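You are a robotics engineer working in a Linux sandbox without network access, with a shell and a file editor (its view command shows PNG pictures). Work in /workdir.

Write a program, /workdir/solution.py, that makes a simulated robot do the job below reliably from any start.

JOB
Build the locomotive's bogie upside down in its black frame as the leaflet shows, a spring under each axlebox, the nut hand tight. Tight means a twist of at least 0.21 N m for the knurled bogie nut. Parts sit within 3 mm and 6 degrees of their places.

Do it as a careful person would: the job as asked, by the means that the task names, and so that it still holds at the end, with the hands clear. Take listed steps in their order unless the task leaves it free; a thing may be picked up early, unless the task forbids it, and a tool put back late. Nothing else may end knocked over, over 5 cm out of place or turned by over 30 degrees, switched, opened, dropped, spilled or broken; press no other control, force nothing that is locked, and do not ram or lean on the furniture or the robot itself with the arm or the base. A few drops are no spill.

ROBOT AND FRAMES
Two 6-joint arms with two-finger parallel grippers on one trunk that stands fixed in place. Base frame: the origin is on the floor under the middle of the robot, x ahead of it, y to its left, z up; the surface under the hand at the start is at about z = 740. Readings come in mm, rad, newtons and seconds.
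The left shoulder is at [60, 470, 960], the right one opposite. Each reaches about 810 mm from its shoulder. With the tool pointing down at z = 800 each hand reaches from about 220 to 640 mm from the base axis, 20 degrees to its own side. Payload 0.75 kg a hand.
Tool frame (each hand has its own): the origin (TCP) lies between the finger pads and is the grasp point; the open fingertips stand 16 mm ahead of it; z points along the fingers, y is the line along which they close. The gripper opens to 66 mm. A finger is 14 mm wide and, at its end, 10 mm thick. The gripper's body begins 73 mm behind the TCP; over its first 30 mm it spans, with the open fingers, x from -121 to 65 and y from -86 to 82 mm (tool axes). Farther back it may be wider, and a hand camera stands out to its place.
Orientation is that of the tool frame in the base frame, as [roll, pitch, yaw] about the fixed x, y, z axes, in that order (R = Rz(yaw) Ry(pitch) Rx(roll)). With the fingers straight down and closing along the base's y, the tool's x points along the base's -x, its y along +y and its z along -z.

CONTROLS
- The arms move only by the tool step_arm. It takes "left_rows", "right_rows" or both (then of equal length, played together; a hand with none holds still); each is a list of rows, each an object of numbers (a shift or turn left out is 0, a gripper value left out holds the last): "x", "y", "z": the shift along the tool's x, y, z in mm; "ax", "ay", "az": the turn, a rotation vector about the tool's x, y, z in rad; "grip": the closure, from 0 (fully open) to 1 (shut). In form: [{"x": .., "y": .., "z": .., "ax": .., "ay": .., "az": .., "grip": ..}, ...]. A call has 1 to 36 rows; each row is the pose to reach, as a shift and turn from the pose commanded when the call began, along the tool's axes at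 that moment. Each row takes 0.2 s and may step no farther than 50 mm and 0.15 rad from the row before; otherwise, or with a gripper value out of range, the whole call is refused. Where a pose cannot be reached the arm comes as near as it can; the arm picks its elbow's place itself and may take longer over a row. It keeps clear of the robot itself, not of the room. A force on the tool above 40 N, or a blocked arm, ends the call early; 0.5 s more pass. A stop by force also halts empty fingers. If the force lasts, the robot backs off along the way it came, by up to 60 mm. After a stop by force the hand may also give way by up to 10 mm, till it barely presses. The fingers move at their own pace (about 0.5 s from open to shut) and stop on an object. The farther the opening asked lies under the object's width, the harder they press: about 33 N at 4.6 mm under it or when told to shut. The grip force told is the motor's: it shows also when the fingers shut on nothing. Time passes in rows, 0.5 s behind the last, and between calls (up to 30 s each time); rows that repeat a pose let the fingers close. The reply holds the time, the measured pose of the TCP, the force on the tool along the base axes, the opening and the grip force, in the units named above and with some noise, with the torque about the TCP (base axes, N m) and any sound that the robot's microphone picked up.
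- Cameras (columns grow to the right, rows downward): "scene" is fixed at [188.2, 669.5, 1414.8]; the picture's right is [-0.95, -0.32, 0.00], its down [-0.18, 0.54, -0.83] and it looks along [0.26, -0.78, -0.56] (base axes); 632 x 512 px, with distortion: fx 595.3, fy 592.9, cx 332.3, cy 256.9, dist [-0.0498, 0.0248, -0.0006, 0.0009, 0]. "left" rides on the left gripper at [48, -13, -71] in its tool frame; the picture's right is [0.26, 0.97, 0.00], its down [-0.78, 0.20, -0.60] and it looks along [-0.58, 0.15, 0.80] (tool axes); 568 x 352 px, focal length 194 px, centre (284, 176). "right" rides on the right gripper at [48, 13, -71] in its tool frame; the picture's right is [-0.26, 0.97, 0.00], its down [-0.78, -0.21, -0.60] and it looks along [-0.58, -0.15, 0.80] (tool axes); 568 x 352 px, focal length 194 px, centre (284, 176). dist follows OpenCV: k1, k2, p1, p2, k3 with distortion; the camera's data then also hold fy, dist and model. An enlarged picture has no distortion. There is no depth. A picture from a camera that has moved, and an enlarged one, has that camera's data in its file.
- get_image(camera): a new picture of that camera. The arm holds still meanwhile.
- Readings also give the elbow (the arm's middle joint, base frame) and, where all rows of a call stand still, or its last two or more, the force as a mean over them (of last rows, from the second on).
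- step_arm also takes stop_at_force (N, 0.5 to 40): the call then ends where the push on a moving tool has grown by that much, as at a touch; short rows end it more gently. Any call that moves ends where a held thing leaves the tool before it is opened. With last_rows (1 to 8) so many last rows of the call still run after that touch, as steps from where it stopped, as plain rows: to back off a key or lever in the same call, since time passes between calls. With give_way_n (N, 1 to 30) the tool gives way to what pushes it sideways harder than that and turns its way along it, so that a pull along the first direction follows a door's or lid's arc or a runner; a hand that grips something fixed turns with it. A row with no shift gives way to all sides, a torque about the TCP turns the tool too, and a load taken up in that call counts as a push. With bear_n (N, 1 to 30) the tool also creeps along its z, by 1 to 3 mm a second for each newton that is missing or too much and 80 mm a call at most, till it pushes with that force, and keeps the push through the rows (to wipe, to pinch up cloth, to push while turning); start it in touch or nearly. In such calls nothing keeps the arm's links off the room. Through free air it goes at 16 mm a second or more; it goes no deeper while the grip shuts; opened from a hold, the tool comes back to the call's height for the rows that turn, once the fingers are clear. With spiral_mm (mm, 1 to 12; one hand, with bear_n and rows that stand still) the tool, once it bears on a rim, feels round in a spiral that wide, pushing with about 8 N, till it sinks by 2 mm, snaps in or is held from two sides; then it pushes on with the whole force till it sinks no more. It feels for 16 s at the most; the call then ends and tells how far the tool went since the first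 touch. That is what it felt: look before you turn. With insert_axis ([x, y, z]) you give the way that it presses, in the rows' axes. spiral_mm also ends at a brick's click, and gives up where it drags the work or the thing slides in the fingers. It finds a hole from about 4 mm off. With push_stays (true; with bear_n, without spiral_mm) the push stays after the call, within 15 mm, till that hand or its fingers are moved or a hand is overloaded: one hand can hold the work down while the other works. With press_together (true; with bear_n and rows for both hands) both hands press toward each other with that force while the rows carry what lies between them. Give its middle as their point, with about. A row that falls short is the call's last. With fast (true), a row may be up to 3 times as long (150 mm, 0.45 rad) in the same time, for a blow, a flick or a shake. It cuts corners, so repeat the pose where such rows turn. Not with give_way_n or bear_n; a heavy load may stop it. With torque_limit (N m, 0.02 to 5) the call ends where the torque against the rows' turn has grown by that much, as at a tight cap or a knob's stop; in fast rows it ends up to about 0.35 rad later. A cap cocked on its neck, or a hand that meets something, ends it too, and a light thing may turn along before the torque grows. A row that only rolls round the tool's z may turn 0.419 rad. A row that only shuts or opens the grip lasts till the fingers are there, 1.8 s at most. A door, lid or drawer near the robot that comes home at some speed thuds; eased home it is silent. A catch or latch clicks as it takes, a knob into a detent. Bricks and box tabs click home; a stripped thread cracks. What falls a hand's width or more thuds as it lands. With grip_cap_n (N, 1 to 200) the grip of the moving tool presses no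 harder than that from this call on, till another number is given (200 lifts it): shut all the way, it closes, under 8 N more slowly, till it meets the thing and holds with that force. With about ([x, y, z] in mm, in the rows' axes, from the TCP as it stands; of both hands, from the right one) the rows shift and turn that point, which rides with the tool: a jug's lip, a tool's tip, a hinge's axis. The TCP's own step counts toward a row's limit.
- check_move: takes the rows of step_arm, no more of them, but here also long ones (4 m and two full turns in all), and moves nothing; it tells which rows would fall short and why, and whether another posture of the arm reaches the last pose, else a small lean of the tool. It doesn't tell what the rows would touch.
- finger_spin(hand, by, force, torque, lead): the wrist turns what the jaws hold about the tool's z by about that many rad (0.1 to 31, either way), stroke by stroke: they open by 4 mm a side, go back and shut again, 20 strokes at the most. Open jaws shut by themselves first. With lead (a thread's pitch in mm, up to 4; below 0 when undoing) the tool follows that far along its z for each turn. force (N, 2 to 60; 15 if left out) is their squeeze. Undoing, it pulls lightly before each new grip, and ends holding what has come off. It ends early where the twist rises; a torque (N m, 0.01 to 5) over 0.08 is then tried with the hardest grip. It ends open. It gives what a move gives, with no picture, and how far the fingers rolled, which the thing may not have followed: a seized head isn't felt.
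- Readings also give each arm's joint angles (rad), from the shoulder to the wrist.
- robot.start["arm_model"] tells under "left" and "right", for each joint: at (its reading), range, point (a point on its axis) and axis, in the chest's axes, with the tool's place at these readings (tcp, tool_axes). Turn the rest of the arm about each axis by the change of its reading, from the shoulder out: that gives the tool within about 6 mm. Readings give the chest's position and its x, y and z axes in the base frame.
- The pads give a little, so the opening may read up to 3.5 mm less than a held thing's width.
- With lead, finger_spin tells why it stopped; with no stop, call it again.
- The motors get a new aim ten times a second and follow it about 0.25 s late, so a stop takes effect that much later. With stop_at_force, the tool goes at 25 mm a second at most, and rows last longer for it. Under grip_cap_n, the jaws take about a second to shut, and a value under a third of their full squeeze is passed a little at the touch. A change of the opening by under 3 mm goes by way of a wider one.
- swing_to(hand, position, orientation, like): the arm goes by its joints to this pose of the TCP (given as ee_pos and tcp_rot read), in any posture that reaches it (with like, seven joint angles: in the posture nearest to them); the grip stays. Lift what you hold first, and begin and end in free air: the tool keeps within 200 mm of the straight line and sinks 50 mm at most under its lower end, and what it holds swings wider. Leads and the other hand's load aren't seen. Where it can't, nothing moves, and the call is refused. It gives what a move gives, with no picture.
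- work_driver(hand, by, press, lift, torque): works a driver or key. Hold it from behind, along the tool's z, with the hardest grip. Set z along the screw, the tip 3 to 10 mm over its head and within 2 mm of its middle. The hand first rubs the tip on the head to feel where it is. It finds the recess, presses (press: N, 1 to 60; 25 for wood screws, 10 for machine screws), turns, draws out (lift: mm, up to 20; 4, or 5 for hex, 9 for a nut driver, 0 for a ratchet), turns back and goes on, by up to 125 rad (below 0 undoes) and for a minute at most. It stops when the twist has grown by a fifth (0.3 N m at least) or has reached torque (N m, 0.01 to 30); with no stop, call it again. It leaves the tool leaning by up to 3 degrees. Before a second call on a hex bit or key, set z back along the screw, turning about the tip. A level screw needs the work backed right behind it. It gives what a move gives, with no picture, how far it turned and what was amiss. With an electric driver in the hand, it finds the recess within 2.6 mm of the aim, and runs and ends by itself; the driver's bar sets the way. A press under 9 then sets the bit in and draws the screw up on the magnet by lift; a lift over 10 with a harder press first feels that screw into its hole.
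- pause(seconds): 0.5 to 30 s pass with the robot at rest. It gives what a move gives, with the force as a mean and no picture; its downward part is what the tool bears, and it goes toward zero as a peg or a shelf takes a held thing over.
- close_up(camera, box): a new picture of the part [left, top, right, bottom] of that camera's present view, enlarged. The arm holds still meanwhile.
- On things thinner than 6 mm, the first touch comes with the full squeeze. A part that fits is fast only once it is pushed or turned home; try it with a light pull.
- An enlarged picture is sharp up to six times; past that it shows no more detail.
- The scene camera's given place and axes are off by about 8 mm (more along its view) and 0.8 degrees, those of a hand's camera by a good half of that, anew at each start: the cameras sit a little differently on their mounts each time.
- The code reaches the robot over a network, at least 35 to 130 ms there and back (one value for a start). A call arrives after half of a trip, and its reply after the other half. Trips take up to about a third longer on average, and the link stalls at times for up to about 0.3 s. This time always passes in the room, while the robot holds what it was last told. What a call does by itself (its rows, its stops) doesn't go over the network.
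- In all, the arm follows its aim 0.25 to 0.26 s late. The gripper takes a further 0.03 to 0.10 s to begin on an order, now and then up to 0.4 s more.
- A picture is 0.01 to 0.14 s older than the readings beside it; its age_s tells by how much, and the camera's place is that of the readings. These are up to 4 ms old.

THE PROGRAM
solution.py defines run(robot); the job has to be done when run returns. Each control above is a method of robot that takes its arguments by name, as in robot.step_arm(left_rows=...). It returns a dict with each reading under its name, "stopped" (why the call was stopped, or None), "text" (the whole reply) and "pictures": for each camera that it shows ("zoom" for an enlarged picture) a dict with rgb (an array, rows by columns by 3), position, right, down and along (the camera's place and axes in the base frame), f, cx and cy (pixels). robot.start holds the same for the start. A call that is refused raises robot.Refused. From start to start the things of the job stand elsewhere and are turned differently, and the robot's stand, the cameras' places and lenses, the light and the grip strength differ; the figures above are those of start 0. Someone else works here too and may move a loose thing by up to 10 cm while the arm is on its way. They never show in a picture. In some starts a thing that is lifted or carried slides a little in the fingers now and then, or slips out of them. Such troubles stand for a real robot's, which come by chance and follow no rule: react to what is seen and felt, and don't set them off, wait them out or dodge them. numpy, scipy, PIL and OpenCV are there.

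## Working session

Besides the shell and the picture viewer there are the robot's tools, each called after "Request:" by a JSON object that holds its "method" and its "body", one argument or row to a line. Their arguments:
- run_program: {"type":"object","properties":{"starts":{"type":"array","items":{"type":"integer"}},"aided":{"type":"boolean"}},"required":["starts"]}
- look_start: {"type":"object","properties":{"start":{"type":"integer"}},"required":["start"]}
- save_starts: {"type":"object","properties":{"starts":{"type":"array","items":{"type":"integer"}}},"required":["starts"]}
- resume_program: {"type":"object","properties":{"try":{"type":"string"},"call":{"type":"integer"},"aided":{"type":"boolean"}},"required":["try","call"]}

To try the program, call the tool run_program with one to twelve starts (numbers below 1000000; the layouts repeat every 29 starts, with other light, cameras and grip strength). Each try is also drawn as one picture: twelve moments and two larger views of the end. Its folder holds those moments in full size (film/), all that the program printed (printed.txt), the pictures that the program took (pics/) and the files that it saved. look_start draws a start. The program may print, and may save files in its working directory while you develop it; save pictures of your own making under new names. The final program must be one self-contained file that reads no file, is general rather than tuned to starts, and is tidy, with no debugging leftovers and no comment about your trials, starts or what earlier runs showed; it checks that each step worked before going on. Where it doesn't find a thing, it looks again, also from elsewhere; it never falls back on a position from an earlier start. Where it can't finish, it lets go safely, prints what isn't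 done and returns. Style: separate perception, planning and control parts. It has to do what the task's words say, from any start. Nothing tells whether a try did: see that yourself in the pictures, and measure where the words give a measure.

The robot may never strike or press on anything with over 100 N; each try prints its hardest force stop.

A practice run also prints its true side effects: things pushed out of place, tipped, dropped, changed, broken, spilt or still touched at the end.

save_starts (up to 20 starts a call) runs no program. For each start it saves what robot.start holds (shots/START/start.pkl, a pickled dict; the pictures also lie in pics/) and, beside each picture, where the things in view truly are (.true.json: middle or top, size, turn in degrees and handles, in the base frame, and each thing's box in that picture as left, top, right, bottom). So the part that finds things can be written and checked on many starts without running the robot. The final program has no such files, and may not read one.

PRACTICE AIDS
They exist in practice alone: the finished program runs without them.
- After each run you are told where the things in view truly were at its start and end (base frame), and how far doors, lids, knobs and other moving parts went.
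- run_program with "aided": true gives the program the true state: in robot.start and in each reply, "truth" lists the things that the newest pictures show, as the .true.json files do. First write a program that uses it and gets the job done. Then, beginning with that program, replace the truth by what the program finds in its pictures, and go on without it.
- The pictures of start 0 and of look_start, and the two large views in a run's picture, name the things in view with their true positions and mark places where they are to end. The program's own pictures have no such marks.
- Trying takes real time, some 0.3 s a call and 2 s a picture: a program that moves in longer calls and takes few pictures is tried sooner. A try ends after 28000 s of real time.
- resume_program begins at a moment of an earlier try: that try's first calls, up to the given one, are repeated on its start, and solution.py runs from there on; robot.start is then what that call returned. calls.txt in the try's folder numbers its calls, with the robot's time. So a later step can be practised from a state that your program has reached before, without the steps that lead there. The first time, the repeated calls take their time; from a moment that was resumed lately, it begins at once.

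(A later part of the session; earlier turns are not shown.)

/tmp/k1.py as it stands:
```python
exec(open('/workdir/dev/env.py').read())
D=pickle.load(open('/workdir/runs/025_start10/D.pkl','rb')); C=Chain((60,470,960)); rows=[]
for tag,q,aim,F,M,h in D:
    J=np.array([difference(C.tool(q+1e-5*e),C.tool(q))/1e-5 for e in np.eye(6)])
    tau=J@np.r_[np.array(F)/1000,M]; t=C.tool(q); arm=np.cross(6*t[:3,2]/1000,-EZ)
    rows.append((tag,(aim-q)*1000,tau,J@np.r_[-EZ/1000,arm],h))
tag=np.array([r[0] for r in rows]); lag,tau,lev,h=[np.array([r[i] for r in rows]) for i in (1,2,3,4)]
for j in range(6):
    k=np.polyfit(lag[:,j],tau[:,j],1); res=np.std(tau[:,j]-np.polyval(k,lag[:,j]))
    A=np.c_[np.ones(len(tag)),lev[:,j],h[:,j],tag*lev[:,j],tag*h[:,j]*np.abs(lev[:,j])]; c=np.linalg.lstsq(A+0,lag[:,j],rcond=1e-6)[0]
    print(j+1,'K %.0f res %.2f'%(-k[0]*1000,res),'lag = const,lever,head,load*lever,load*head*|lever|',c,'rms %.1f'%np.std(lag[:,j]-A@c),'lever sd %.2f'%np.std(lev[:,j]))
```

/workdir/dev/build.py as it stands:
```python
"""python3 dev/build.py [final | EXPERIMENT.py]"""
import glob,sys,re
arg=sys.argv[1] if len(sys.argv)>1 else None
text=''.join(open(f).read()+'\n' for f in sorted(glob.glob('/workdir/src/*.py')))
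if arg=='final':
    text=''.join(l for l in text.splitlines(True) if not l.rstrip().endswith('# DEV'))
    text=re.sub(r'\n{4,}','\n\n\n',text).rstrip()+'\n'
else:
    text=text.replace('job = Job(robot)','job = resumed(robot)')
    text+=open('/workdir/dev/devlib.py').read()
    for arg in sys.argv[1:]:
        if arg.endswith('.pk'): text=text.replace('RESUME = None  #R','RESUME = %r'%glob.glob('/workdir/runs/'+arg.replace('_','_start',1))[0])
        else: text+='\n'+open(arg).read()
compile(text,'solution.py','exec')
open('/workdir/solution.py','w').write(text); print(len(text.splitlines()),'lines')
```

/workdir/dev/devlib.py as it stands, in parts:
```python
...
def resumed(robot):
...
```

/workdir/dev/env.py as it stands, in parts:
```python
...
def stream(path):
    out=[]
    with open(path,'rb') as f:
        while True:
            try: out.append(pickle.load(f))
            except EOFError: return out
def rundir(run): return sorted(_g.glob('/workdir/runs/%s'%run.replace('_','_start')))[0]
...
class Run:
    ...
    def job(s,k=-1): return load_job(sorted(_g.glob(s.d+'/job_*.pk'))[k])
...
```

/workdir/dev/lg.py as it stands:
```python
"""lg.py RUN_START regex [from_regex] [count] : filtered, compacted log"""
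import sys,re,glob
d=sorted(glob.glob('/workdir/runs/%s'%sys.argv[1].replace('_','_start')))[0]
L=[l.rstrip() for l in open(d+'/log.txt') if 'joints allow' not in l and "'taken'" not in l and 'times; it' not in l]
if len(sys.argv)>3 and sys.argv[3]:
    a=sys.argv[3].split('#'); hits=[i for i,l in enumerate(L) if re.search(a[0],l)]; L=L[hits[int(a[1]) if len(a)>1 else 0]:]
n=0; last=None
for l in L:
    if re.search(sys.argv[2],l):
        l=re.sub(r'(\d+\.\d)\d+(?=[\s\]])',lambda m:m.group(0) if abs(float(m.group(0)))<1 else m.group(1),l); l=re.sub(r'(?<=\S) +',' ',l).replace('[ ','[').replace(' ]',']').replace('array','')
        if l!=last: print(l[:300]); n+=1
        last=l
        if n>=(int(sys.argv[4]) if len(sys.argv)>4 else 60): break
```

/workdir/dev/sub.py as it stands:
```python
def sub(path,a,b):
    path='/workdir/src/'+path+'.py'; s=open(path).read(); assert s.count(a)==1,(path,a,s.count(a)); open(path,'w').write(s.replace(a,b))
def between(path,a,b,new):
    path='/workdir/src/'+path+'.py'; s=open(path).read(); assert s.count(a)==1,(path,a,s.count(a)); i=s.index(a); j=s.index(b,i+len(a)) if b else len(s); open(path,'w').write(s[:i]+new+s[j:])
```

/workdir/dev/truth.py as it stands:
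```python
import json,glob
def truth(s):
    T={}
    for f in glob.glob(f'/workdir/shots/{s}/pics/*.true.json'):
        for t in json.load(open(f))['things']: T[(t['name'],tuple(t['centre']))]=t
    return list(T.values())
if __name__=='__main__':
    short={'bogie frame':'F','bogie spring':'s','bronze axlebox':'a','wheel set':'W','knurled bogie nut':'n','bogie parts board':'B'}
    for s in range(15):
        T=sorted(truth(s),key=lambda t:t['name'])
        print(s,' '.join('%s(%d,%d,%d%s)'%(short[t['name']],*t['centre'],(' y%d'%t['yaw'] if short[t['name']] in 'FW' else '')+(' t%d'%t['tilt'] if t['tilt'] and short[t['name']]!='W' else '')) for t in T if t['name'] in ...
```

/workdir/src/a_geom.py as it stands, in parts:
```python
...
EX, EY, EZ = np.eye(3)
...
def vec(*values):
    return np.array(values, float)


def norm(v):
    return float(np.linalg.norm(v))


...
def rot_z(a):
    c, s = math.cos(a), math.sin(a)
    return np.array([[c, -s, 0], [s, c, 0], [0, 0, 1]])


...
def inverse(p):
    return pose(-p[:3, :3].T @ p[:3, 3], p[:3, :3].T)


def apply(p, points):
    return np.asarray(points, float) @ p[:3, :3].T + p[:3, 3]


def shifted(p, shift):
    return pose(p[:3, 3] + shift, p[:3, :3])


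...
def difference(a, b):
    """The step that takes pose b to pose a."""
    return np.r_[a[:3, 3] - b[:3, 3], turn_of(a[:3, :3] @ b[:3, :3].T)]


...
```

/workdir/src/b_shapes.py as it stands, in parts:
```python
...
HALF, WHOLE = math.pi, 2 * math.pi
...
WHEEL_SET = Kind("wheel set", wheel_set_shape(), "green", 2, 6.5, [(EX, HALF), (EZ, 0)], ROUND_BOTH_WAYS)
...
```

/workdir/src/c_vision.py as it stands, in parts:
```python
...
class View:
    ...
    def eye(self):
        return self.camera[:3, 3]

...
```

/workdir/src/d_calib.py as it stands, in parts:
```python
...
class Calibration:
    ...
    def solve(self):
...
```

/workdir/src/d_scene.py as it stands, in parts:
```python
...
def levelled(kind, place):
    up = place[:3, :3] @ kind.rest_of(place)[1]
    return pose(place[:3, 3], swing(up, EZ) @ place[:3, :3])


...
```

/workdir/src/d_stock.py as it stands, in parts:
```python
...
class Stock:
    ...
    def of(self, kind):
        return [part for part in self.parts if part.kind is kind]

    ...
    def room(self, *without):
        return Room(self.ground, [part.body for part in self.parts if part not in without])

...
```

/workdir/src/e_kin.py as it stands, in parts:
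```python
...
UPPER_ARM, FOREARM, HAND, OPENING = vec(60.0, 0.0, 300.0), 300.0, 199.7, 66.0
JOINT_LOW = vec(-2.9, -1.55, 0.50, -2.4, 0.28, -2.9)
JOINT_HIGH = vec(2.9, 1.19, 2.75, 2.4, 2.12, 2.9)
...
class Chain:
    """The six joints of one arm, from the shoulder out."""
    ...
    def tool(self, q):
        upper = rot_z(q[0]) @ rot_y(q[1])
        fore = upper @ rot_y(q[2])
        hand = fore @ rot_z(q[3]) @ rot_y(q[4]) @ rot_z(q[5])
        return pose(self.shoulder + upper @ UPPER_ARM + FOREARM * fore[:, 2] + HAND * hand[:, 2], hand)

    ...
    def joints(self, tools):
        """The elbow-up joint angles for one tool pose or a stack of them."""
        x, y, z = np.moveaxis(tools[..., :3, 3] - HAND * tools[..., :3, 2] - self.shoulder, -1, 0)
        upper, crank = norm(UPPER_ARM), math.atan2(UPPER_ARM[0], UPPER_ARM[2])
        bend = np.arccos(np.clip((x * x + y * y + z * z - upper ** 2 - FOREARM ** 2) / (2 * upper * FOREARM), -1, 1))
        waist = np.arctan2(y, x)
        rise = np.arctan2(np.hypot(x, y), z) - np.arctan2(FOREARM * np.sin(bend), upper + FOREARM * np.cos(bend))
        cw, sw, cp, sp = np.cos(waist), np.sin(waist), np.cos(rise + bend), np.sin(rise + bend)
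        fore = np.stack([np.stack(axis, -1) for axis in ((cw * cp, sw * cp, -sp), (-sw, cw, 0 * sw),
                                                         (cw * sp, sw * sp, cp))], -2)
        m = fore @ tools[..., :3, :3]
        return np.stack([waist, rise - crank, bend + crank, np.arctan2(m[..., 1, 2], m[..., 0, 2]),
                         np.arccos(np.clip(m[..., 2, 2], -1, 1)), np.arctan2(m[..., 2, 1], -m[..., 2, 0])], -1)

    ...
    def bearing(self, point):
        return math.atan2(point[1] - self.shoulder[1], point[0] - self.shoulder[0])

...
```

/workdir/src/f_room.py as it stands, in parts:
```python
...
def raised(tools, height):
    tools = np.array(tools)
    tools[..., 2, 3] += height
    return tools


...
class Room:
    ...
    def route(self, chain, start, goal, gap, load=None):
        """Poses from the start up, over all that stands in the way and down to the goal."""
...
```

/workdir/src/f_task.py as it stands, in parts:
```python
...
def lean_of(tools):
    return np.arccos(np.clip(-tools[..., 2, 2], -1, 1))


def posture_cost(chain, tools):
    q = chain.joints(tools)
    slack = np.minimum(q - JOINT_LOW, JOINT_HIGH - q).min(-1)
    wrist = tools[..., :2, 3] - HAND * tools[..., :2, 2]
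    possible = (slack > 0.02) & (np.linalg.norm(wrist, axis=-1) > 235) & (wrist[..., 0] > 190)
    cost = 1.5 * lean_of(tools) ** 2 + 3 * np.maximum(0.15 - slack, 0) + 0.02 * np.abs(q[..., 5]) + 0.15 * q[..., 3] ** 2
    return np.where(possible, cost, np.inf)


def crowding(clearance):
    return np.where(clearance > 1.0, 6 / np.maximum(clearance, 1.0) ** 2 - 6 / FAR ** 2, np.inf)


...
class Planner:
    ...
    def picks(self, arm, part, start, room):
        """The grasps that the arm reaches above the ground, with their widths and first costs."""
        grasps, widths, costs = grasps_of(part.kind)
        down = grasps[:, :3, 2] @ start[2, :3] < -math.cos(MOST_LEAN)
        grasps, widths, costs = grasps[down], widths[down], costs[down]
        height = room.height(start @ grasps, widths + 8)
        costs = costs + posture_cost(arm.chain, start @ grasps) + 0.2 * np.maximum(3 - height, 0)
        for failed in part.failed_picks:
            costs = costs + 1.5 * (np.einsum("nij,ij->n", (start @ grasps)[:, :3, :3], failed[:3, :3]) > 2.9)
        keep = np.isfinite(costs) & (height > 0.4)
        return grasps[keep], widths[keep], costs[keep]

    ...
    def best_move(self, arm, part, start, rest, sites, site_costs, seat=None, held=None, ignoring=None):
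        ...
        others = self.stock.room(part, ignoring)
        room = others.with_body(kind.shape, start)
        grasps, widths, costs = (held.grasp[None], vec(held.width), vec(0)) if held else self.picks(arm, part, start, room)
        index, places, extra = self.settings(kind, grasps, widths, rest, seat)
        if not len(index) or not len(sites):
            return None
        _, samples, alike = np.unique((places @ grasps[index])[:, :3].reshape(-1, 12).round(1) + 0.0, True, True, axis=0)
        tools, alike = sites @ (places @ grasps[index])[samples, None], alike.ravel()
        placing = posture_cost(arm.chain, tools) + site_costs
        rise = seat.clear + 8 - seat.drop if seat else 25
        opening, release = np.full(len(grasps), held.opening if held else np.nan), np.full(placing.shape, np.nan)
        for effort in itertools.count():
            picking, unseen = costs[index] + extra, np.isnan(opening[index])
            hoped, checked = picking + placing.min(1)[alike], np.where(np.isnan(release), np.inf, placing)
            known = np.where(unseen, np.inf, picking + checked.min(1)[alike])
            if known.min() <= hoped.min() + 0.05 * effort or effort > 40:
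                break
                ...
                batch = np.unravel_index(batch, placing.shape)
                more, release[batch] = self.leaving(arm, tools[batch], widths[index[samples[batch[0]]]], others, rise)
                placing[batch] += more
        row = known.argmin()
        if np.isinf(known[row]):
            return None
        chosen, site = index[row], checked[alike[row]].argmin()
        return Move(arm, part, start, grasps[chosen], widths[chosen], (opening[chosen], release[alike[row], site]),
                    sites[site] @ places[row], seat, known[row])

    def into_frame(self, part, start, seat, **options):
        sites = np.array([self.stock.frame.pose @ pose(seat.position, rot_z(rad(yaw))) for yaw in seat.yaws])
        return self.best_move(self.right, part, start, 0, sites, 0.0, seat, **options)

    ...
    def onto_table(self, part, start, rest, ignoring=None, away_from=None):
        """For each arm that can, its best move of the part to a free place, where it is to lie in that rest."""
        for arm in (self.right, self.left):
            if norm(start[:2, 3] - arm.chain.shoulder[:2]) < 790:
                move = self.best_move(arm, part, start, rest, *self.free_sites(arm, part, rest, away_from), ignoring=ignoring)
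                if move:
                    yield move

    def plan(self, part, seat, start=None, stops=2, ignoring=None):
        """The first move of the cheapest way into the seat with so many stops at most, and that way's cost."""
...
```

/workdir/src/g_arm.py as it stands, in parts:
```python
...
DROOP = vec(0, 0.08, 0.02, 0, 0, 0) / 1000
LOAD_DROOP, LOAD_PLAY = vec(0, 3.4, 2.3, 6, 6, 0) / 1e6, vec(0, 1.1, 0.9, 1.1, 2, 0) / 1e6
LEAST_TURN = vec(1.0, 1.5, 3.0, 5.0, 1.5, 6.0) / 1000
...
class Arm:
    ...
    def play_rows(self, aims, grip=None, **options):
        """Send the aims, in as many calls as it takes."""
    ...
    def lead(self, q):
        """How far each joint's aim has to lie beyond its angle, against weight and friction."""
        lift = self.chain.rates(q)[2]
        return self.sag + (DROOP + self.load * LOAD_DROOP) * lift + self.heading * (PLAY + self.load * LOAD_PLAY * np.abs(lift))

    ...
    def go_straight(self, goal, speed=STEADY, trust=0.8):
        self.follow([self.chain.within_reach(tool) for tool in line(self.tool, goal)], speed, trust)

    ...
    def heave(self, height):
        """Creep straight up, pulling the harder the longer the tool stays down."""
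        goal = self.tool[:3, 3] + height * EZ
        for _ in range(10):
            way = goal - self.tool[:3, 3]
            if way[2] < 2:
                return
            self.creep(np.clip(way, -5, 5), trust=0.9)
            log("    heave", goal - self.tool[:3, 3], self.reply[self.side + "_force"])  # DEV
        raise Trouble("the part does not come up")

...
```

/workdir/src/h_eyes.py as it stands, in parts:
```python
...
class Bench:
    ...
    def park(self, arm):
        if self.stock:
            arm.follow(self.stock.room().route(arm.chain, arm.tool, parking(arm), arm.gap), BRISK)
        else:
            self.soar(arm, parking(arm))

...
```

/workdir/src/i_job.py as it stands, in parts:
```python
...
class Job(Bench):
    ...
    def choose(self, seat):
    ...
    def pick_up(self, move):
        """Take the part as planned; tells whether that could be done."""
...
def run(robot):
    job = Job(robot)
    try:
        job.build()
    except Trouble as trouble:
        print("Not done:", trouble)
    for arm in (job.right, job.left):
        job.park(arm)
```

```bash
cd /workdir; cat > /tmp/k2.py <<'EOF'
exec(open('/workdir/dev/env.py').read())
import sys
C={'right':Chain((60,-470,960)),'left':Chain((60,470,960))}
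for side,call,q,aim,moved,h,load,trust,n,F in stream(rundir(sys.argv[1])+'/lags.pks'):
    if int(sys.argv[2])<=call<=int(sys.argv[3]): print(call,n,C[side].tool(q)[:3,3],'lag',((aim-q)*1000).round(),'h',h.astype(int),load,F)
EOF
python3 /tmp/k2.py 026_10 0 9999; python3 dev/lg.py 026_10 'rows' 'grip' | cut -c1-30,180-; python3 dev/truth.py | cut -c1-50 | head -5; python3 - <<'EOF'
import json,glob
for n in range(15):
    T=json.load(open(glob.glob('/workdir/shots/%d/pics/*scene.true.json'%n)[0])); T=T if isinstance(T,list) else T.get('things',T)
    print(n,[(t['name'][:3],[round(x) for x in t['centre']]) for t in T if t['name'] in('wheel set','bogie parts board','keep plate')])
EOF
```

```text
638 42 [540.8  49.6 867.2] lag [-3.  2. -9. 12. -0. -8.] h [ 1  1 -1  1 -1 -1] 0.0 [-14.8, -12.2, 2.5]
641 8 [544.5  53.5 800.9] lag [-1. -1. -3. 14.  8. -4.] h [ 1  1 -1 -1  1  1] 0.0 [-16.2, -13.3, 4.9]
642 2 [544.1  59.6 795.8] lag [ 0. -5.  6. 15. -9. -6.] h [ 1  1 -1 -1 -1  1] 0.0 [-13.9, -12.1, 5.8]
643 2 [545.3  60.2 794.3] lag [ 1. -3.  9.  5. -3.  2.] h [ 1  1 -1 -1 -1  1] 0.0 [-1.4, -0.8, 3.8]
644 2 [543.4  60.  790.5] lag [ -1.  -4.   7.  17.   8. -12.] h [ 1  1 -1 -1  1  1] 0.0 [-6.6, -5.5, 4.0]
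645 2 [542.   60.5 790.6] lag [ -1. -33.   9.  10.  -1.  -2.] h [ 1 -1 -1 -1  1  1] 0.0 [12.8, 9.3, -6.8]
646 2 [544.4  60.1 791.6] lag [ -5. -34.  13.  24.  -3. -14.] h [-1 -1 -1 -1 -1  1] 0.0 [16.2, 13.7, -8.2]
649 2 [541.3  61.1 793. ] lag [ -7. -58.   8.  31.  -1. -20.] h [-1 -1 -1 -1  1  1] 6.5 [10.2, 9.8, -7.9]
      rows 648 right 2 None [5
      rows 649 right 2 None [5
      rows 650 right 2 stopped one [544.2 60.0 793.4] 12.7
      rows 651 right 6 stopped one [542.2 60.0 793.2] 12.7
      rows 652 right 36 stopped one [541.2 59.0 794.5] 12.7
0 F(499,-334,779 y-14) B(437,44,766) s(357,21,757)
1 F(538,-312,779 y-115) B(487,45,766) s(619,85,757
2 F(512,-227,779 y10) B(487,45,766) s(343,-9,747) 
3 F(393,-369,779 y-94) B(437,-5,766) s(261,-135,74
4 F(405,-324,779 y-48) B(437,45,766) s(524,31,757)
0 [('whe', [515, 220, 783]), ('whe', [495, 64, 791]), ('kee', [475, -50, 764]), ('bog', [437, 44, 766])]
1 [('whe', [545, 170, 791]), ('whe', [545, 65, 791]), ('kee', [525, -50, 764]), ('bog', [487, 45, 766])]
2 [('whe', [545, 169, 791]), ('whe', [545, 64, 791]), ('kee', [525, -50, 764]), ('bog', [487, 45, 766])]
3 [('whe', [495, 119, 791]), ('whe', [495, 14, 791]), ('kee', [475, -100, 764]), ('bog', [437, -5, 766])]
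4 [('whe', [476, 268, 779]), ('whe', [435, 113, 789]), ('kee', [475, -50, 764]), ('bog', [437, 45, 766])]
5 [('whe', [547, 140, 779]), ('whe', [495, -36, 791]), ('kee', [475, -150, 764]), ('bog', [437, -55, 766])]
6 [('whe', [536, 194, 783]), ('whe', [495, 64, 791]), ('kee', [475, -50, 764]), ('bog', [437, 45, 766])]
7 [('whe', [501, 145, 789]), ('whe', [468, -219, 779]), ('kee', [525, -50, 764]), ('bog', [487, 45, 766])]
8 [('whe', [545, 170, 791]), ('whe', [545, 65, 791]), ('kee', [525, -50, 764]), ('bog', [487, 45, 766])]
9 [('whe', [631, 209, 779]), ('whe', [595, 15, 791]), ('kee', [575, -100, 764]), ('bog', [537, -5, 766])]
10 [('whe', [598, 220, 783]), ('whe', [545, 64, 791]), ('kee', [525, -50, 764]), ('bog', [487, 45, 766])]
11 [('whe', [545, 169, 791]), ('whe', [545, 64, 791]), ('kee', [525, -50, 764]), ('bog', [487, 45, 766])]
12 [('whe', [641, 319, 779]), ('whe', [495, 64, 791]), ('kee', [475, -50, 764]), ('bog', [437, 45, 766])]
13 [('whe', [661, 237, 783]), ('whe', [645, 65, 791]), ('kee', [625, -50, 764]), ('bog', [587, 45, 766])]
14 [('whe', [545, 169, 791]), ('whe', [545, 64, 791]), ('kee', [525, -50, 764]), ('bog', [487, 45, 766])]
```

```bash
cd /workdir; cat >> /tmp/k1.py <<'EOF'
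for tag in (0,1): print(' '.join('b%.2f q5 %.1f F%.0f|'%(q[2]-0.197,q[4],norm(F)) for t,q,aim,F,M,h in sorted(D,key=lambda d:d[1][2]) if t==tag))
# linear model of the force reading in the lags, stretched right posture
for t,q,aim,F,M,h in sorted(D,key=lambda d:d[1][2])[:6]:
    J=np.array([difference(C.tool(q+1e-5*e),C.tool(q))/1e-5 for e in np.eye(6)]); print(t,((aim-q)*1000).round(),J@np.r_[np.array(F)/1000,M],M)
EOF
python3 /tmp/k1.py | tail -8
```

```text
b0.39 q5 1.6 F21| b0.76 q5 1.3 F16| b0.86 q5 1.3 F20| b0.98 q5 1.2 F15| b1.13 q5 1.3 F12| b1.22 q5 0.7 F10| b1.35 q5 1.2 F6| b1.36 q5 0.8 F15| b1.36 q5 1.2 F13| b1.41 q5 1.0 F14| b1.50 q5 0.5 F11| b1.50 q5 1.1 F13| b1.58 q5 0.6 F4| b1.62 q5 1.0 F12|
b0.45 q5 1.6 F26| b0.76 q5 1.3 F13| b0.85 q5 1.3 F26| b1.00 q5 1.2 F18| b1.14 q5 1.3 F16| b1.23 q5 0.7 F13| b1.37 q5 1.2 F11| b1.38 q5 1.1 F17| b1.38 q5 0.8 F19| b1.45 q5 1.0 F17| b1.51 q5 1.1 F16| b1.52 q5 0.5 F8| b1.58 q5 0.6 F1| b1.62 q5 1.0 F15|
0 [  0. -15.  29.   6. -17.   0.] [ 0.62  3.03  4.77  0.03  4.04 -0.03] [-0.01, -0.18, 0.01]
1 [-3. -3. -9. 10. -0.  1.] [ 0.08  5.02  6.6  -0.25  4.75 -0.02] [0.0, -0.27, -0.01]
0 [-5.  3.  1. 15. -5.  2.] [ 1.49  0.99  3.73 -0.44  3.25 -0.07] [-0.09, 0.08, 0.06]
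1 [ -4. -12.   8.  20. -13.  -3.] [ 0.9   2.73  3.91 -0.76  2.57 -0.09] [-0.03, 0.16, 0.14]
1 [ -1. -42.  10.  15. -12.  -9.] [-2.2   2.73 -3.46 -0.31 -4.57 -0.03] [0.1, 0.27, 0.15]
0 [ -3. -30.  15.  10.  -3.  -3.] [-2.04 -0.08 -4.19  0.1  -3.81 -0.02] [0.1, 0.2, 0.12]
```

```bash
cd /workdir; cat > /tmp/k3.py <<'EOF'
exec(open('/workdir/dev/env.py').read())
D=pickle.load(open('/workdir/runs/025_start10/D.pkl','rb')); C=Chain((60,470,960))
def jac(q): 
    J=np.array([difference(C.tool(q+1e-5*e),C.tool(q))/1e-5 for e in np.eye(6)]).T; J[:3]/=1000; return J
def maps(q,mode):
    J=jac(q)
    if mode=='full': return np.linalg.inv(J.T)[:3]
    if mode=='pos': return np.linalg.pinv(J[:3].T)
    if mode=='pos3': return np.c_[np.linalg.inv(J[:3,:3].T),np.zeros((3,3))]
    return (np.linalg.solve(J@J.T+mode**2*np.eye(6),J))[:3]
for mode in ('full','pos','pos3',0.02,0.05):
  for use in ('lag','head'):
    A=[];b=[]
    for tag,q,aim,F,M,h in D:
        P=maps(q,mode); lag=(aim-q) if use=='lag' else h
        A.append(np.c_[P*lag,P[:,1:],P[:,1:3]*jac(q)[2,1:3],tag*EZ]); b.append(F)
    A=np.vstack(A); b=np.concatenate(b); c=np.linalg.lstsq(A,b,rcond=1e-9)[0]; print(mode,use,'rms %.1f'%np.std(b-A@c),c.round(1))
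print(np.std(b))
EOF
python3 /tmp/k3.py
```

```text
full lag rms 3.3 [  44.8 -185.4  -27.9  110.5  128.6  -21.4   10.3    4.    -1.1   -1.1   -0.4   24.9   14.9   -1. ]
full head rms 1.3 [ 0.1 -2.5 -1.  -0.4 -0.1  0.1 -2.8 -1.4 -0.  -0.1 -0.1 -7.  -3.8 -4.2]
pos lag rms 4.6 [ 287.5 -225.1 -450.3  451.5 -442.7    0.    -4.3  -24.6   -5.8   12.4    0.   -17.3  -44.5    0.4]
pos head rms 3.4 [  0.5  -2.2  -3.6   0.5   1.1   0.   -5.4 -16.7  -1.5   3.2  -0.  -14.2 -42.2  -4.1]
pos3 lag rms 5.8 [  -7.5 -170.3  -19.    -0.     0.    -0.    10.9    4.9    0.     0.     0.    23.1   12.5   -0.5]
pos3 head rms 3.0 [ 0.1 -1.6 -2.5  0.  -0.   0.  -3.2 -1.7  0.   0.   0.  -7.3 -4.7 -4.2]
0.02 lag rms 3.4 [  47.4 -188.3  -32.8  115.   137.9  -23.6   11.2    4.7   -1.1   -1.1   -0.4   26.7   17.2   -0.9]
0.02 head rms 1.2 [ 0.1 -2.6 -1.1 -0.4 -0.1  0.1 -2.4 -0.7  0.  -0.1 -0.1 -6.1 -1.8 -4.2]
0.05 lag rms 3.8 [  32.8 -198.5  -56.1  151.7  169.3  -33.5   14.6    7.3   -1.3   -0.9   -0.4   33.5   24.4   -0.5]
0.05 head rms 1.3 [-0.1 -2.8 -1.3 -0.1 -0.2  0.  -1.1  1.5  0.2 -0.1  0.  -3.5  4.3 -4.1]
8.754558579298408
```

```bash
cd /workdir; cat >> /tmp/k3.py <<'EOF'
print()
A=[];b=[]
for tag,q,aim,F,M,h in D:
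    P=maps(q,'full'); L=-jac(q)[2]
    A.append(np.c_[P*h,P[:,1:3]*L[1:3],P[:,1:3]*h[1:3]*(L[1:3]-(.5,.3)),P[:,1:3]*h[1:3]*tag,tag*EZ]); b.append(F)
A=np.vstack(A); b=np.concatenate(b); c=np.linalg.lstsq(A,b,rcond=1e-9)[0]; print('rms %.1f'%np.std(b-A@c),c.round(2))
for q in ([0.747,1.148,0.771,0.654,0.518,-2.77],[-0.34,1.04,0.81,-0.25,1.16,-0.25],[0,1.04,1.04,0.2,0.35,0],[0,0.6,1.3,0,1.2,0]):
    q=np.array(q); P=maps(q,'full'); L=-jac(q)[2]; print(np.linalg.norm(P,axis=0))
    for h in ((1,-1,-1,1,1,1),(1,-1,1,1,1,1),(1,1,-1,1,1,1),(1,1,1,1,1,1)):
        h=np.array(h); print('  ',h[1:3],np.c_[P*h,P[:,1:3]*L[1:3],P[:,1:3]*h[1:3]*(L[1:3]-(.5,.3)),P[:,1:3]*h[1:3],EZ]@c,end='')
    print()
EOF
python3 /tmp/k3.py | tail -9
```

```text
rms 1.2 [-0.04 -2.13 -0.87 -0.15 -0.09  0.08  1.56 -0.12  2.16 -4.54 -0.61  0.04 -4.08]
[ 1.72  6.02 11.67  6.77  4.97  7.98]
   [-1 -1] [ 3.28  3.67 -9.9 ]   [-1  1] [ 26.71  25.36 -11.77]   [ 1 -1] [-15.57 -13.79  -0.57]   [1 1] [ 7.86  7.91 -2.44]
[ 1.73  5.68 10.95  0.66  5.63  2.35]
   [-1 -1] [  8.21  -2.84 -10.02]   [-1  1] [26.92 -9.46 -9.42]   [ 1 -1] [-17.65   6.3   -2.16]   [1 1] [ 1.07 -0.32 -1.56]
[1.81 4.38 8.07 4.15 4.39 5.22]
   [-1 -1] [  3.47   0.8  -10.49]   [-1  1] [ 23.67   0.8  -12.18]   [ 1 -1] [-14.45   0.8   -0.49]   [1 1] [ 5.76  0.8  -2.18]
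[1.99 3.66 6.3  0.09 3.74 2.02]
   [-1 -1] [ 7.24  0.08 -9.57]   [-1  1] [17.04  0.08 -7.29]   [ 1 -1] [-11.56   0.08  -3.14]   [1 1] [-1.76  0.08 -0.87]
```

```bash
cd /workdir
python3 - <<'EOF'
exec(open('dev/sub.py').read())
sub('g_arm','vec(0, 3.4, 2.3, 6, 6, 0) / 1e6, vec(0, 1.1, 0.9, 1.1, 2, 0) / 1e6','vec(0, 5.8, 3.3, 9, 9, 0) / 1e6, vec(0, 1.6, 1.4, 1.7, 3, 0) / 1e6')
sub('b_shapes','2, 6.5,','2, 4.2,'); sub('b_shapes','1, 2.7,','1, 2.2,')
sub('g_arm','''        goal = self.tool[:3, 3] + height * EZ
''','''        goal, aim = self.tool[:3, 3] + height * EZ, self.chain.joints(self.aim)
        self.heading[1:3] = -1
        aim[1:3] = (self.read + self.lead(self.read))[1:3]
        self.play_rows([self.chain.tool(aim)] * 2)
''')
between('f_task','def posture_cost(','def crowding(','''def posture_cost(chain, tools, weight=0.0):
    """Prefers an upright hand, joints clear of their limits, and an elbow bent enough that the
    joints' friction does not read as a great force."""
    q = chain.joints(tools)
    slack = np.minimum(q - JOINT_LOW, JOINT_HIGH - q).min(-1)
    wrist = tools[..., :2, 3] - HAND * tools[..., :2, 2]
    possible = (slack > 0.02) & (np.linalg.norm(wrist, axis=-1) > 235) & (wrist[..., 0] > 190)
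    beyond_elbow = np.linalg.norm(tools[..., :2, 3] - chain.shoulder[:2], axis=-1) - norm(UPPER_ARM) * np.sin(q[..., 1] + CRANK)
    false_force = (4.5 + 0.45 * weight + 0.027 * beyond_elbow) / np.sin(np.clip(q[..., 2] - CRANK, 0.2, HALF / 2))
    cost = 1.5 * lean_of(tools) ** 2 + 3 * np.maximum(0.15 - slack, 0) + 0.02 * np.abs(q[..., 5]) + 0.15 * q[..., 3] ** 2
    return np.where(possible, cost + (0.4 + 0.2 * weight) * (np.maximum(false_force - 20, 0) / 6) ** 2, np.inf)


''')
sub('e_kin','JOINT_LOW =','CRANK = math.atan2(UPPER_ARM[0], UPPER_ARM[2])\nJOINT_LOW =')
sub('e_kin','upper, crank = norm(UPPER_ARM), math.atan2(UPPER_ARM[0], UPPER_ARM[2])','upper = norm(UPPER_ARM)')
sub('e_kin','rise - crank, bend + crank','rise - CRANK, bend + CRANK')
sub('f_task','posture_cost(arm.chain, start @ grasps)','posture_cost(arm.chain, start @ grasps, part.kind.weight)')
sub('f_task','placing = posture_cost(arm.chain, tools)','placing = posture_cost(arm.chain, tools, kind.weight)')
sub('i_job','''    for arm in (job.right, job.left):
        job.park(arm)''','''        return  # DEV
    for arm in (job.right, job.left):
        job.park(arm)''')
EOF
python3 dev/build.py 020_10/job_0635.pk
```

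```text
2455 lines
```

Request:
{"method": "resume_program", "body": {
  "try": "020_start10",
  "call": 635,
  "aided": true
}}

```text
start 10: the program ran to its end; ended at 895 s after 17 calls; force stops 2, the hardest at 40 N; side effects: bg wheels1 is still touched; picture: runs/027_start10/film.png
truly, at the start (base frame, mm): bogie frame middle [523.0, -347.0, 779.0], turned -12.0 degrees; bogie spring middle [514.0, 219.0, 757.0], turned 65.0 degrees; bronze axlebox middle [467.0, -126.0, 761.0], turned -25.0 degrees; bogie spring middle [379.0, 62.0, 757.0], turned -115.0 degrees; bronze axlebox middle [447.0, 199.0, 761.0], turned 52.0 degrees; bogie spring middle [326.0, 95.0, 747.0], turned 71.0 degrees; bronze axlebox middle [477.0, -175.0, 751.0], turned 144.0 degrees; bogie spring middle [413.0, -165.0, 747.0], turned -15.0 degrees; bronze axlebox middle [349.0, -168.0, 751.0], turned 1.0 degrees; wheel set middle [598.0, 220.0, 783.0], turned 90.0 degrees; wheel set middle [545.0, 64.0, 791.0], turned -90.0 degrees; keep plate middle [525.0, -50.0, 764.0], turned 0.0 degrees; thick washer middle [387.0, -45.0, 760.0], turned -90.0 degrees; knurled bogie nut middle [342.0, -104.0, 752.0], turned 3.0 degrees; bogie parts board middle [487.0, 45.0, 766.0], turned -90.0 degrees; bogie leaflet middle [766.0, -187.0, 873.0], turned -83.0 degrees
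truly, at the end (base frame, mm): bogie frame middle [533.0, -351.0, 779.0], turned -8.0 degrees; bronze axlebox middle [588.0, -389.0, 779.0], turned -8.0 degrees; bronze axlebox middle [596.0, -330.0, 779.0], turned -9.0 degrees; bronze axlebox middle [477.0, -314.0, 779.0], turned 172.0 degrees; bronze axlebox middle [469.0, -373.0, 779.0], turned -8.0 degrees; wheel set middle [598.0, 220.0, 784.0], turned 90.0 degrees; wheel set middle [545.0, 65.0, 791.0], turned -89.0 degrees; keep plate middle [525.0, -50.0, 764.0], turned 0.0 degrees; thick washer middle [387.0, -45.0, 760.0], turned -90.0 degrees; knurled bogie nut middle [343.0, -104.0, 752.0], turned 4.0 degrees; bogie parts board middle [487.0, 45.0, 766.0], turned -90.0 degrees; whistle bowl middle [577.0, 345.0, 799.0], turned -90.0 degrees; whistle disc middle [509.0, 343.0, 758.0], turned -90.0 degrees; valve bonnet middle [513.0, 465.0, 768.0], turned -90.0 degrees; pivot pin middle [510.0, 530.0, 761.0], turned -90.0 degrees; bogie leaflet middle [766.0, -187.0, 873.0], turned -83.0 degrees
Not done: stopped in row 3 (right hand): the force on the tool passed its limit at 40 N (the readings are from after the stop); the commanded pose is now the measured one
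```

```bash
cd /workdir; python3 dev/lg.py 027_10 'PLAN|TROUBLE|SEATED|BARRED|LOST|!!|sight|grip|held|heave|frame|spin|nut' 2>&1| cut -c1-250
```

```text
PLAN wheel set right seat [549.0 63.4 791.4] [476.3 -344.7 784.9] cost 4.8 lean [49.3 22.8] 13.0 27.0 22.0 [-0. 0. 6.] t 865.3 cpu 3.2
  sight 0.69 False [548.2 63.5 789.3] [-0.79 0.11 -2.1] true [548.7 62.7 791.] tilt 11
  grip 0.82 12.6 13.0 [2.1 -0.88 2.4 1.3 -1.9 -1.5]
    heave [2.1 0.33 8.6] [11.7, 11.0, -18.1]
    heave [2.4 0.13 7.8] [15.6, 14.1, -18.7]
  !! 651 step_arm stopped in row 2 (right hand): the force on the tool passed its limit at 40 N (the readings are from after the stop); the commanded pose is now the measured one {}
TROUBLE stopped in row 2 (right hand): the force on the tool passed its limit at 40 N (the readings are from after the stop); the commanded pose is now the measured one
  !! 652 step_arm stopped in row 3 (right hand): the force on the tool passed its limit at 40 N (the readings are from after the stop); the commanded pose is now the measured one {}
```

```bash
cd /workdir; cat > /tmp/d3.py <<'EOF'
exec(open('/workdir/dev/env.py').read())
R=Run('020_10'); j=R.job(-1); S=j.stock; P=j.planner
for part in S.of(WHEEL_SET):
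  print(part.middle)
  for m in P.onto_table(part,part.pose,0):
    on=P.plan(part,j.seats[8],levelled(part.kind,m.goal),0)
    print(m.arm.side,m.cost,m.goal[:3,3],np.degrees(lean_of(np.array([m.pick,m.goal@m.grasp]))),m.arm.chain.joints(m.pick),posture_cost(m.arm.chain,np.array([m.pick,m.goal@m.grasp]),4.2),'onward',on[1])
EOF
python3 /tmp/d3.py
```

```text
[549.05  63.41 791.41]
right 6.018082781305184 [ 384. -208.  779.] [49.31 22.5 ] [0.78 1.08 0.91 0.55 0.35 0.52] [3.13 0.29] onward 0.22119580103921302
left 5.87202906796229 [448.    48.   788.67] [30.89  7.5 ] [-0.58  0.95  1.03 -0.5   0.81 -0.32] [0.57 0.04] onward 1.0898113896356625
[614.68 224.8  779.14]
left 6.156441805236657 [448.    48.   788.67] [18.21 15.  ] [-0.36  0.93  1.04 -0.22  0.92 -0.26] [0.17 0.13] onward 1.0898113896356625
```

```bash
cd /workdir; python3 - <<'EOF'
exec(open('dev/sub.py').read())
sub('f_task','sites[site] @ places[row], seat, known[row])','sites[site] @ places[row], seat, known[row] - 0.8 * site_costs[site])')
sub('f_task','0, sites, 0.0, seat, **options)','0, sites, np.zeros(len(sites)), seat, **options)')
EOF
python3 dev/build.py 020_10/job_0635.pk
```

```text
2455 lines
```

Request:
{"method": "resume_program", "body": {
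  "try": "020_start10",
  "call": 635,
  "aided": true
}}

```text
start 10: the program ran to its end; ended at 901 s after 17 calls; force stops 2, the hardest at 40 N; side effects: bg wheels1 is still touched; picture: runs/028_start10/film.png
truly, at the start (base frame, mm): bogie frame middle [523.0, -347.0, 779.0], turned -12.0 degrees; bogie spring middle [514.0, 219.0, 757.0], turned 65.0 degrees; bronze axlebox middle [467.0, -126.0, 761.0], turned -25.0 degrees; bogie spring middle [379.0, 62.0, 757.0], turned -115.0 degrees; bronze axlebox middle [447.0, 199.0, 761.0], turned 52.0 degrees; bogie spring middle [326.0, 95.0, 747.0], turned 71.0 degrees; bronze axlebox middle [477.0, -175.0, 751.0], turned 144.0 degrees; bogie spring middle [413.0, -165.0, 747.0], turned -15.0 degrees; bronze axlebox middle [349.0, -168.0, 751.0], turned 1.0 degrees; wheel set middle [598.0, 220.0, 783.0], turned 90.0 degrees; wheel set middle [545.0, 64.0, 791.0], turned -90.0 degrees; keep plate middle [525.0, -50.0, 764.0], turned 0.0 degrees; thick washer middle [387.0, -45.0, 760.0], turned -90.0 degrees; knurled bogie nut middle [342.0, -104.0, 752.0], turned 3.0 degrees; bogie parts board middle [487.0, 45.0, 766.0], turned -90.0 degrees; bogie leaflet middle [766.0, -187.0, 873.0], turned -83.0 degrees
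truly, at the end (base frame, mm): bogie frame middle [533.0, -351.0, 779.0], turned -8.0 degrees; bronze axlebox middle [588.0, -389.0, 779.0], turned -8.0 degrees; bronze axlebox middle [596.0, -330.0, 779.0], turned -9.0 degrees; bronze axlebox middle [477.0, -314.0, 779.0], turned 172.0 degrees; bronze axlebox middle [469.0, -373.0, 779.0], turned -8.0 degrees; wheel set middle [598.0, 220.0, 784.0], turned 90.0 degrees; wheel set middle [539.0, 74.0, 825.0], turned -93.0 degrees; keep plate middle [525.0, -50.0, 764.0], turned 0.0 degrees; thick washer middle [387.0, -45.0, 760.0], turned -90.0 degrees; knurled bogie nut middle [342.0, -104.0, 752.0], turned 3.0 degrees; bogie parts board middle [487.0, 45.0, 766.0], turned -90.0 degrees; whistle disc middle [509.0, 343.0, 758.0], turned -90.0 degrees; green t-shirt middle [507.0, -609.0, 773.0]; bogie leaflet middle [766.0, -187.0, 873.0], turned -83.0 degrees; whistle bell middle [583.0, 415.0, 773.0], turned -90.0 degrees; valve bonnet middle [513.0, 465.0, 768.0], turned -90.0 degrees
Not done: stopped in row 6 (left hand): the force on the tool passed its limit at 40 N (the readings are from after the stop); the commanded pose is now the measured one
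```

```bash
cd /workdir; python3 dev/lg.py 028_10 'PLAN|TROUBLE|SEATED|BARRED|LOST|!!|sight|grip|held|heave|frame|spin|nut' '' 80 2>&1| cut -c1-220
```

```text
PLAN wheel set left table [549.0 63.4 791.4] [448. 48. 788.6] cost 1.8 lean [30.8 7.5] 13.0 27.0 22.0 [-0. -0. 6.] t 817.6 cpu 8.9
  sight 0.64 False [549.5 63.1 790.0] [0.5 -0.26 -1.3] true [548.7 62.7 791.] tilt 11
  grip -0.93 12.7 13.0 [-0.18 0.31 0.26 0.06 -0.66 0.28]
    heave [0.17 0.22 0.59] [10.5, -7.1, -13.0]
  !! 651 step_arm stopped in row 6 (left hand): the force on the tool passed its limit at 40 N (the readings are from after the stop); the commanded pose is now the measured one {}
TROUBLE stopped in row 6 (left hand): the force on the tool passed its limit at 40 N (the readings are from after the stop); the commanded pose is now the measured one
  !! 652 step_arm stopped in row 6 (left hand): the force on the tool passed its limit at 40 N (the readings are from after the stop); the commanded pose is now the measured one {}
```

```bash
cd /workdir; python3 /tmp/k2.py 028_10 644 9999; python3 dev/lg.py 028_10 'rows' 'grip' | sed 's/stopped in row \(.\).*one/STOP\1/'; tail -4 runs/028_start10/calls.txt
```

```text
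644 2 [542.1  64.4 788. ] lag [-2. -2.  6. 10. -8. -3.] h [-1  1 -1 -1 -1  1] 0.0 [-14.1, 9.9, 3.1]
645 2 [543.6  65.4 789. ] lag [  2. -26.   3.   7.  -4.   2.] h [ 1 -1 -1 -1 -1  1] 0.0 [16.9, -11.7, -7.5]
649 2 [543.7  65.  798.8] lag [  3. -47.   3.  -2.  -4.   0.] h [ 1 -1 -1 -1  1  1] 4.2 [10.5, -7.1, -13.0]
650 4 [545.5  64.3 812.9] lag [  3. -49.   1.  -1.  -9.   4.] h [ 1 -1 -1  1  1 -1] 4.2 [3.8, -2.6, -13.4]
      rows 647 left 2 None [548.8 66.4 795.6] 12.7
      rows 648 left 2 None [552.1 65.3 801.0] 12.7
      rows 649 left 2 None [548.6 66.2 804.0] 12.7
      rows 650 left 4 None [550.3 65.4 818.1] 12.7
      rows 651 left 22 STOP6 [542.2 69.3 826.5] 12.7
      rows 652 left 6 STOP6 [542.7 74.7 829.4] 12.7
649 895.7 s step_arm
650 897.1 s step_arm
651 898.9 s step_arm
652 900.9 s step_arm
```

```bash
cd /workdir; cat > dev/e_lift.py <<'EOF'
def run(robot):
    job = resumed(robot); S = job.stock; arm = job.left
    move = job.choose(job.seats[8]); job.pick_up(move)
    def show(tag): print(tag, arm.tool[:3, 3], arm.reply["left_force"], "lag", ((arm.chain.joints(arm.aim) - arm.read) * 1000).round(0), arm.heading[1:3])
    load = apply(inverse(move.grasp), move.part.kind.shape.vertices)
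    way = S.room(move.part).route(arm.chain, arm.tool, raised(move.goal @ move.grasp, 25), arm.gap, load)
    print(np.array(way)[:10, :3, 3].round(0).tolist())
    try:
        for k in range(4): arm.go_straight(raised(arm.tool, 15), 40); show("up")
        inward = -rot_z(arm.chain.bearing(arm.tool[:3, 3]))[:, 0]
        for speed in (30, 60, 90, 130, 170):
            for s in (1, -1): arm.go_straight(shifted(arm.tool, s * 80 * inward), speed); show(speed * s)
    except Trouble as t: show(str(t)[:20])
EOF
python3 dev/build.py 020_10/job_0635.pk dev/e_lift.py
```

```text
2469 lines
```

Request:
{"method": "resume_program", "body": {
  "try": "020_start10",
  "call": 635
}}

```text
start 10: the program ran to its end; ended at 915 s after 25 calls; force stops 1, the hardest at 40 N; side effects: bg wheels1 is still touched; picture: runs/029_start10/film.png
truly, at the start (base frame, mm): bogie frame middle [523.0, -347.0, 779.0], turned -12.0 degrees; bogie spring middle [514.0, 219.0, 757.0], turned 65.0 degrees; bronze axlebox middle [467.0, -126.0, 761.0], turned -25.0 degrees; bogie spring middle [379.0, 62.0, 757.0], turned -115.0 degrees; bronze axlebox middle [447.0, 199.0, 761.0], turned 52.0 degrees; bogie spring middle [326.0, 95.0, 747.0], turned 71.0 degrees; bronze axlebox middle [477.0, -175.0, 751.0], turned 144.0 degrees; bogie spring middle [413.0, -165.0, 747.0], turned -15.0 degrees; bronze axlebox middle [349.0, -168.0, 751.0], turned 1.0 degrees; wheel set middle [598.0, 220.0, 783.0], turned 90.0 degrees; wheel set middle [545.0, 64.0, 791.0], turned -90.0 degrees; keep plate middle [525.0, -50.0, 764.0], turned 0.0 degrees; thick washer middle [387.0, -45.0, 760.0], turned -90.0 degrees; knurled bogie nut middle [342.0, -104.0, 752.0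], turned 3.0 degrees; bogie parts board middle [487.0, 45.0, 766.0], turned -90.0 degrees; bogie leaflet middle [766.0, -187.0, 873.0], turned -83.0 degrees
truly, at the end (base frame, mm): bogie frame middle [533.0, -351.0, 779.0], turned -8.0 degrees; bronze axlebox middle [588.0, -389.0, 779.0], turned -8.0 degrees; bronze axlebox middle [596.0, -330.0, 779.0], turned -9.0 degrees; bronze axlebox middle [477.0, -314.0, 779.0], turned 172.0 degrees; bronze axlebox middle [469.0, -373.0, 779.0], turned -8.0 degrees; wheel set middle [598.0, 220.0, 783.0], turned 90.0 degrees; wheel set middle [524.0, 87.0, 849.0], turned -90.0 degrees; keep plate middle [525.0, -50.0, 764.0], turned 0.0 degrees; thick washer middle [387.0, -45.0, 760.0], turned -90.0 degrees; knurled bogie nut middle [342.0, -104.0, 752.0], turned 3.0 degrees; bogie parts board middle [487.0, 45.0, 766.0], turned -90.0 degrees; whistle disc middle [509.0, 343.0, 758.0], turned -90.0 degrees; whistle bell middle [583.0, 415.0, 773.0], turned -90.0 degrees; green t-shirt middle [507.0, -609.0, 773.0]; bogie leaflet middle [766.0, -187.0, 873.0], turned -83.0 degrees; valve bonnet middle [513.0, 465.0, 768.0], turned -90.0 degrees
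[[552.0, 66.0, 825.0], [552.0, 66.0, 830.0], [552.0, 66.0, 836.0], [552.0, 66.0, 841.0], [552.0, 66.0, 847.0], [552.0, 66.0, 852.0], [546.0, 64.0, 853.0], [540.0, 61.0, 854.0], [534.0, 59.0, 850.0], [529.0, 58.0, 846.0]]
up [551.31  66.3  833.49] [3.8, -3.4, -12.2] lag [  0. -45.  -9.   4.  -4.  -0.] [-1. -1.]
up [551.51  66.07 849.11] [4.7, -2.8, -13.7] lag [  1. -46.  -3.   1.  -7.   2.] [-1. -1.]
up [551.43  65.89 865.84] [8.0, -6.2, -11.8] lag [  0. -42.  -8.   5.  -4.  -3.] [-1. -1.]
up [551.24  65.67 880.75] [8.2, -5.3, -12.0] lag [  1. -44.  -5.   3.  -8.  -0.] [-1. -1.]
30 [488.31 117.75 877.59] [15.3, -9.2, -8.6] lag [  4. -34.  -2.   2.  -1.   2.] [-1.  1.]
-30 [551.9   67.49 881.72] [-16.0, 11.5, -3.8] lag [-1. -6. -5. -4. -5.  8.] [ 1. -1.]
60 [488.29 118.42 878.29] [14.9, -9.7, -8.9] lag [  2. -36.   3.   4. -10.  -5.] [-1.  1.]
-60 [550.29  68.   883.31] [-15.5, 10.7, -3.1] lag [ -1.   0. -15.  -1.  -3.  -0.] [ 1. -1.]
stopped in row 5 (le [525.8   87.51 852.  ] [-13.0, 8.0, -3.2] lag [ 0.  0. -0.  0.  0.  0.] [-1.  1.]
```

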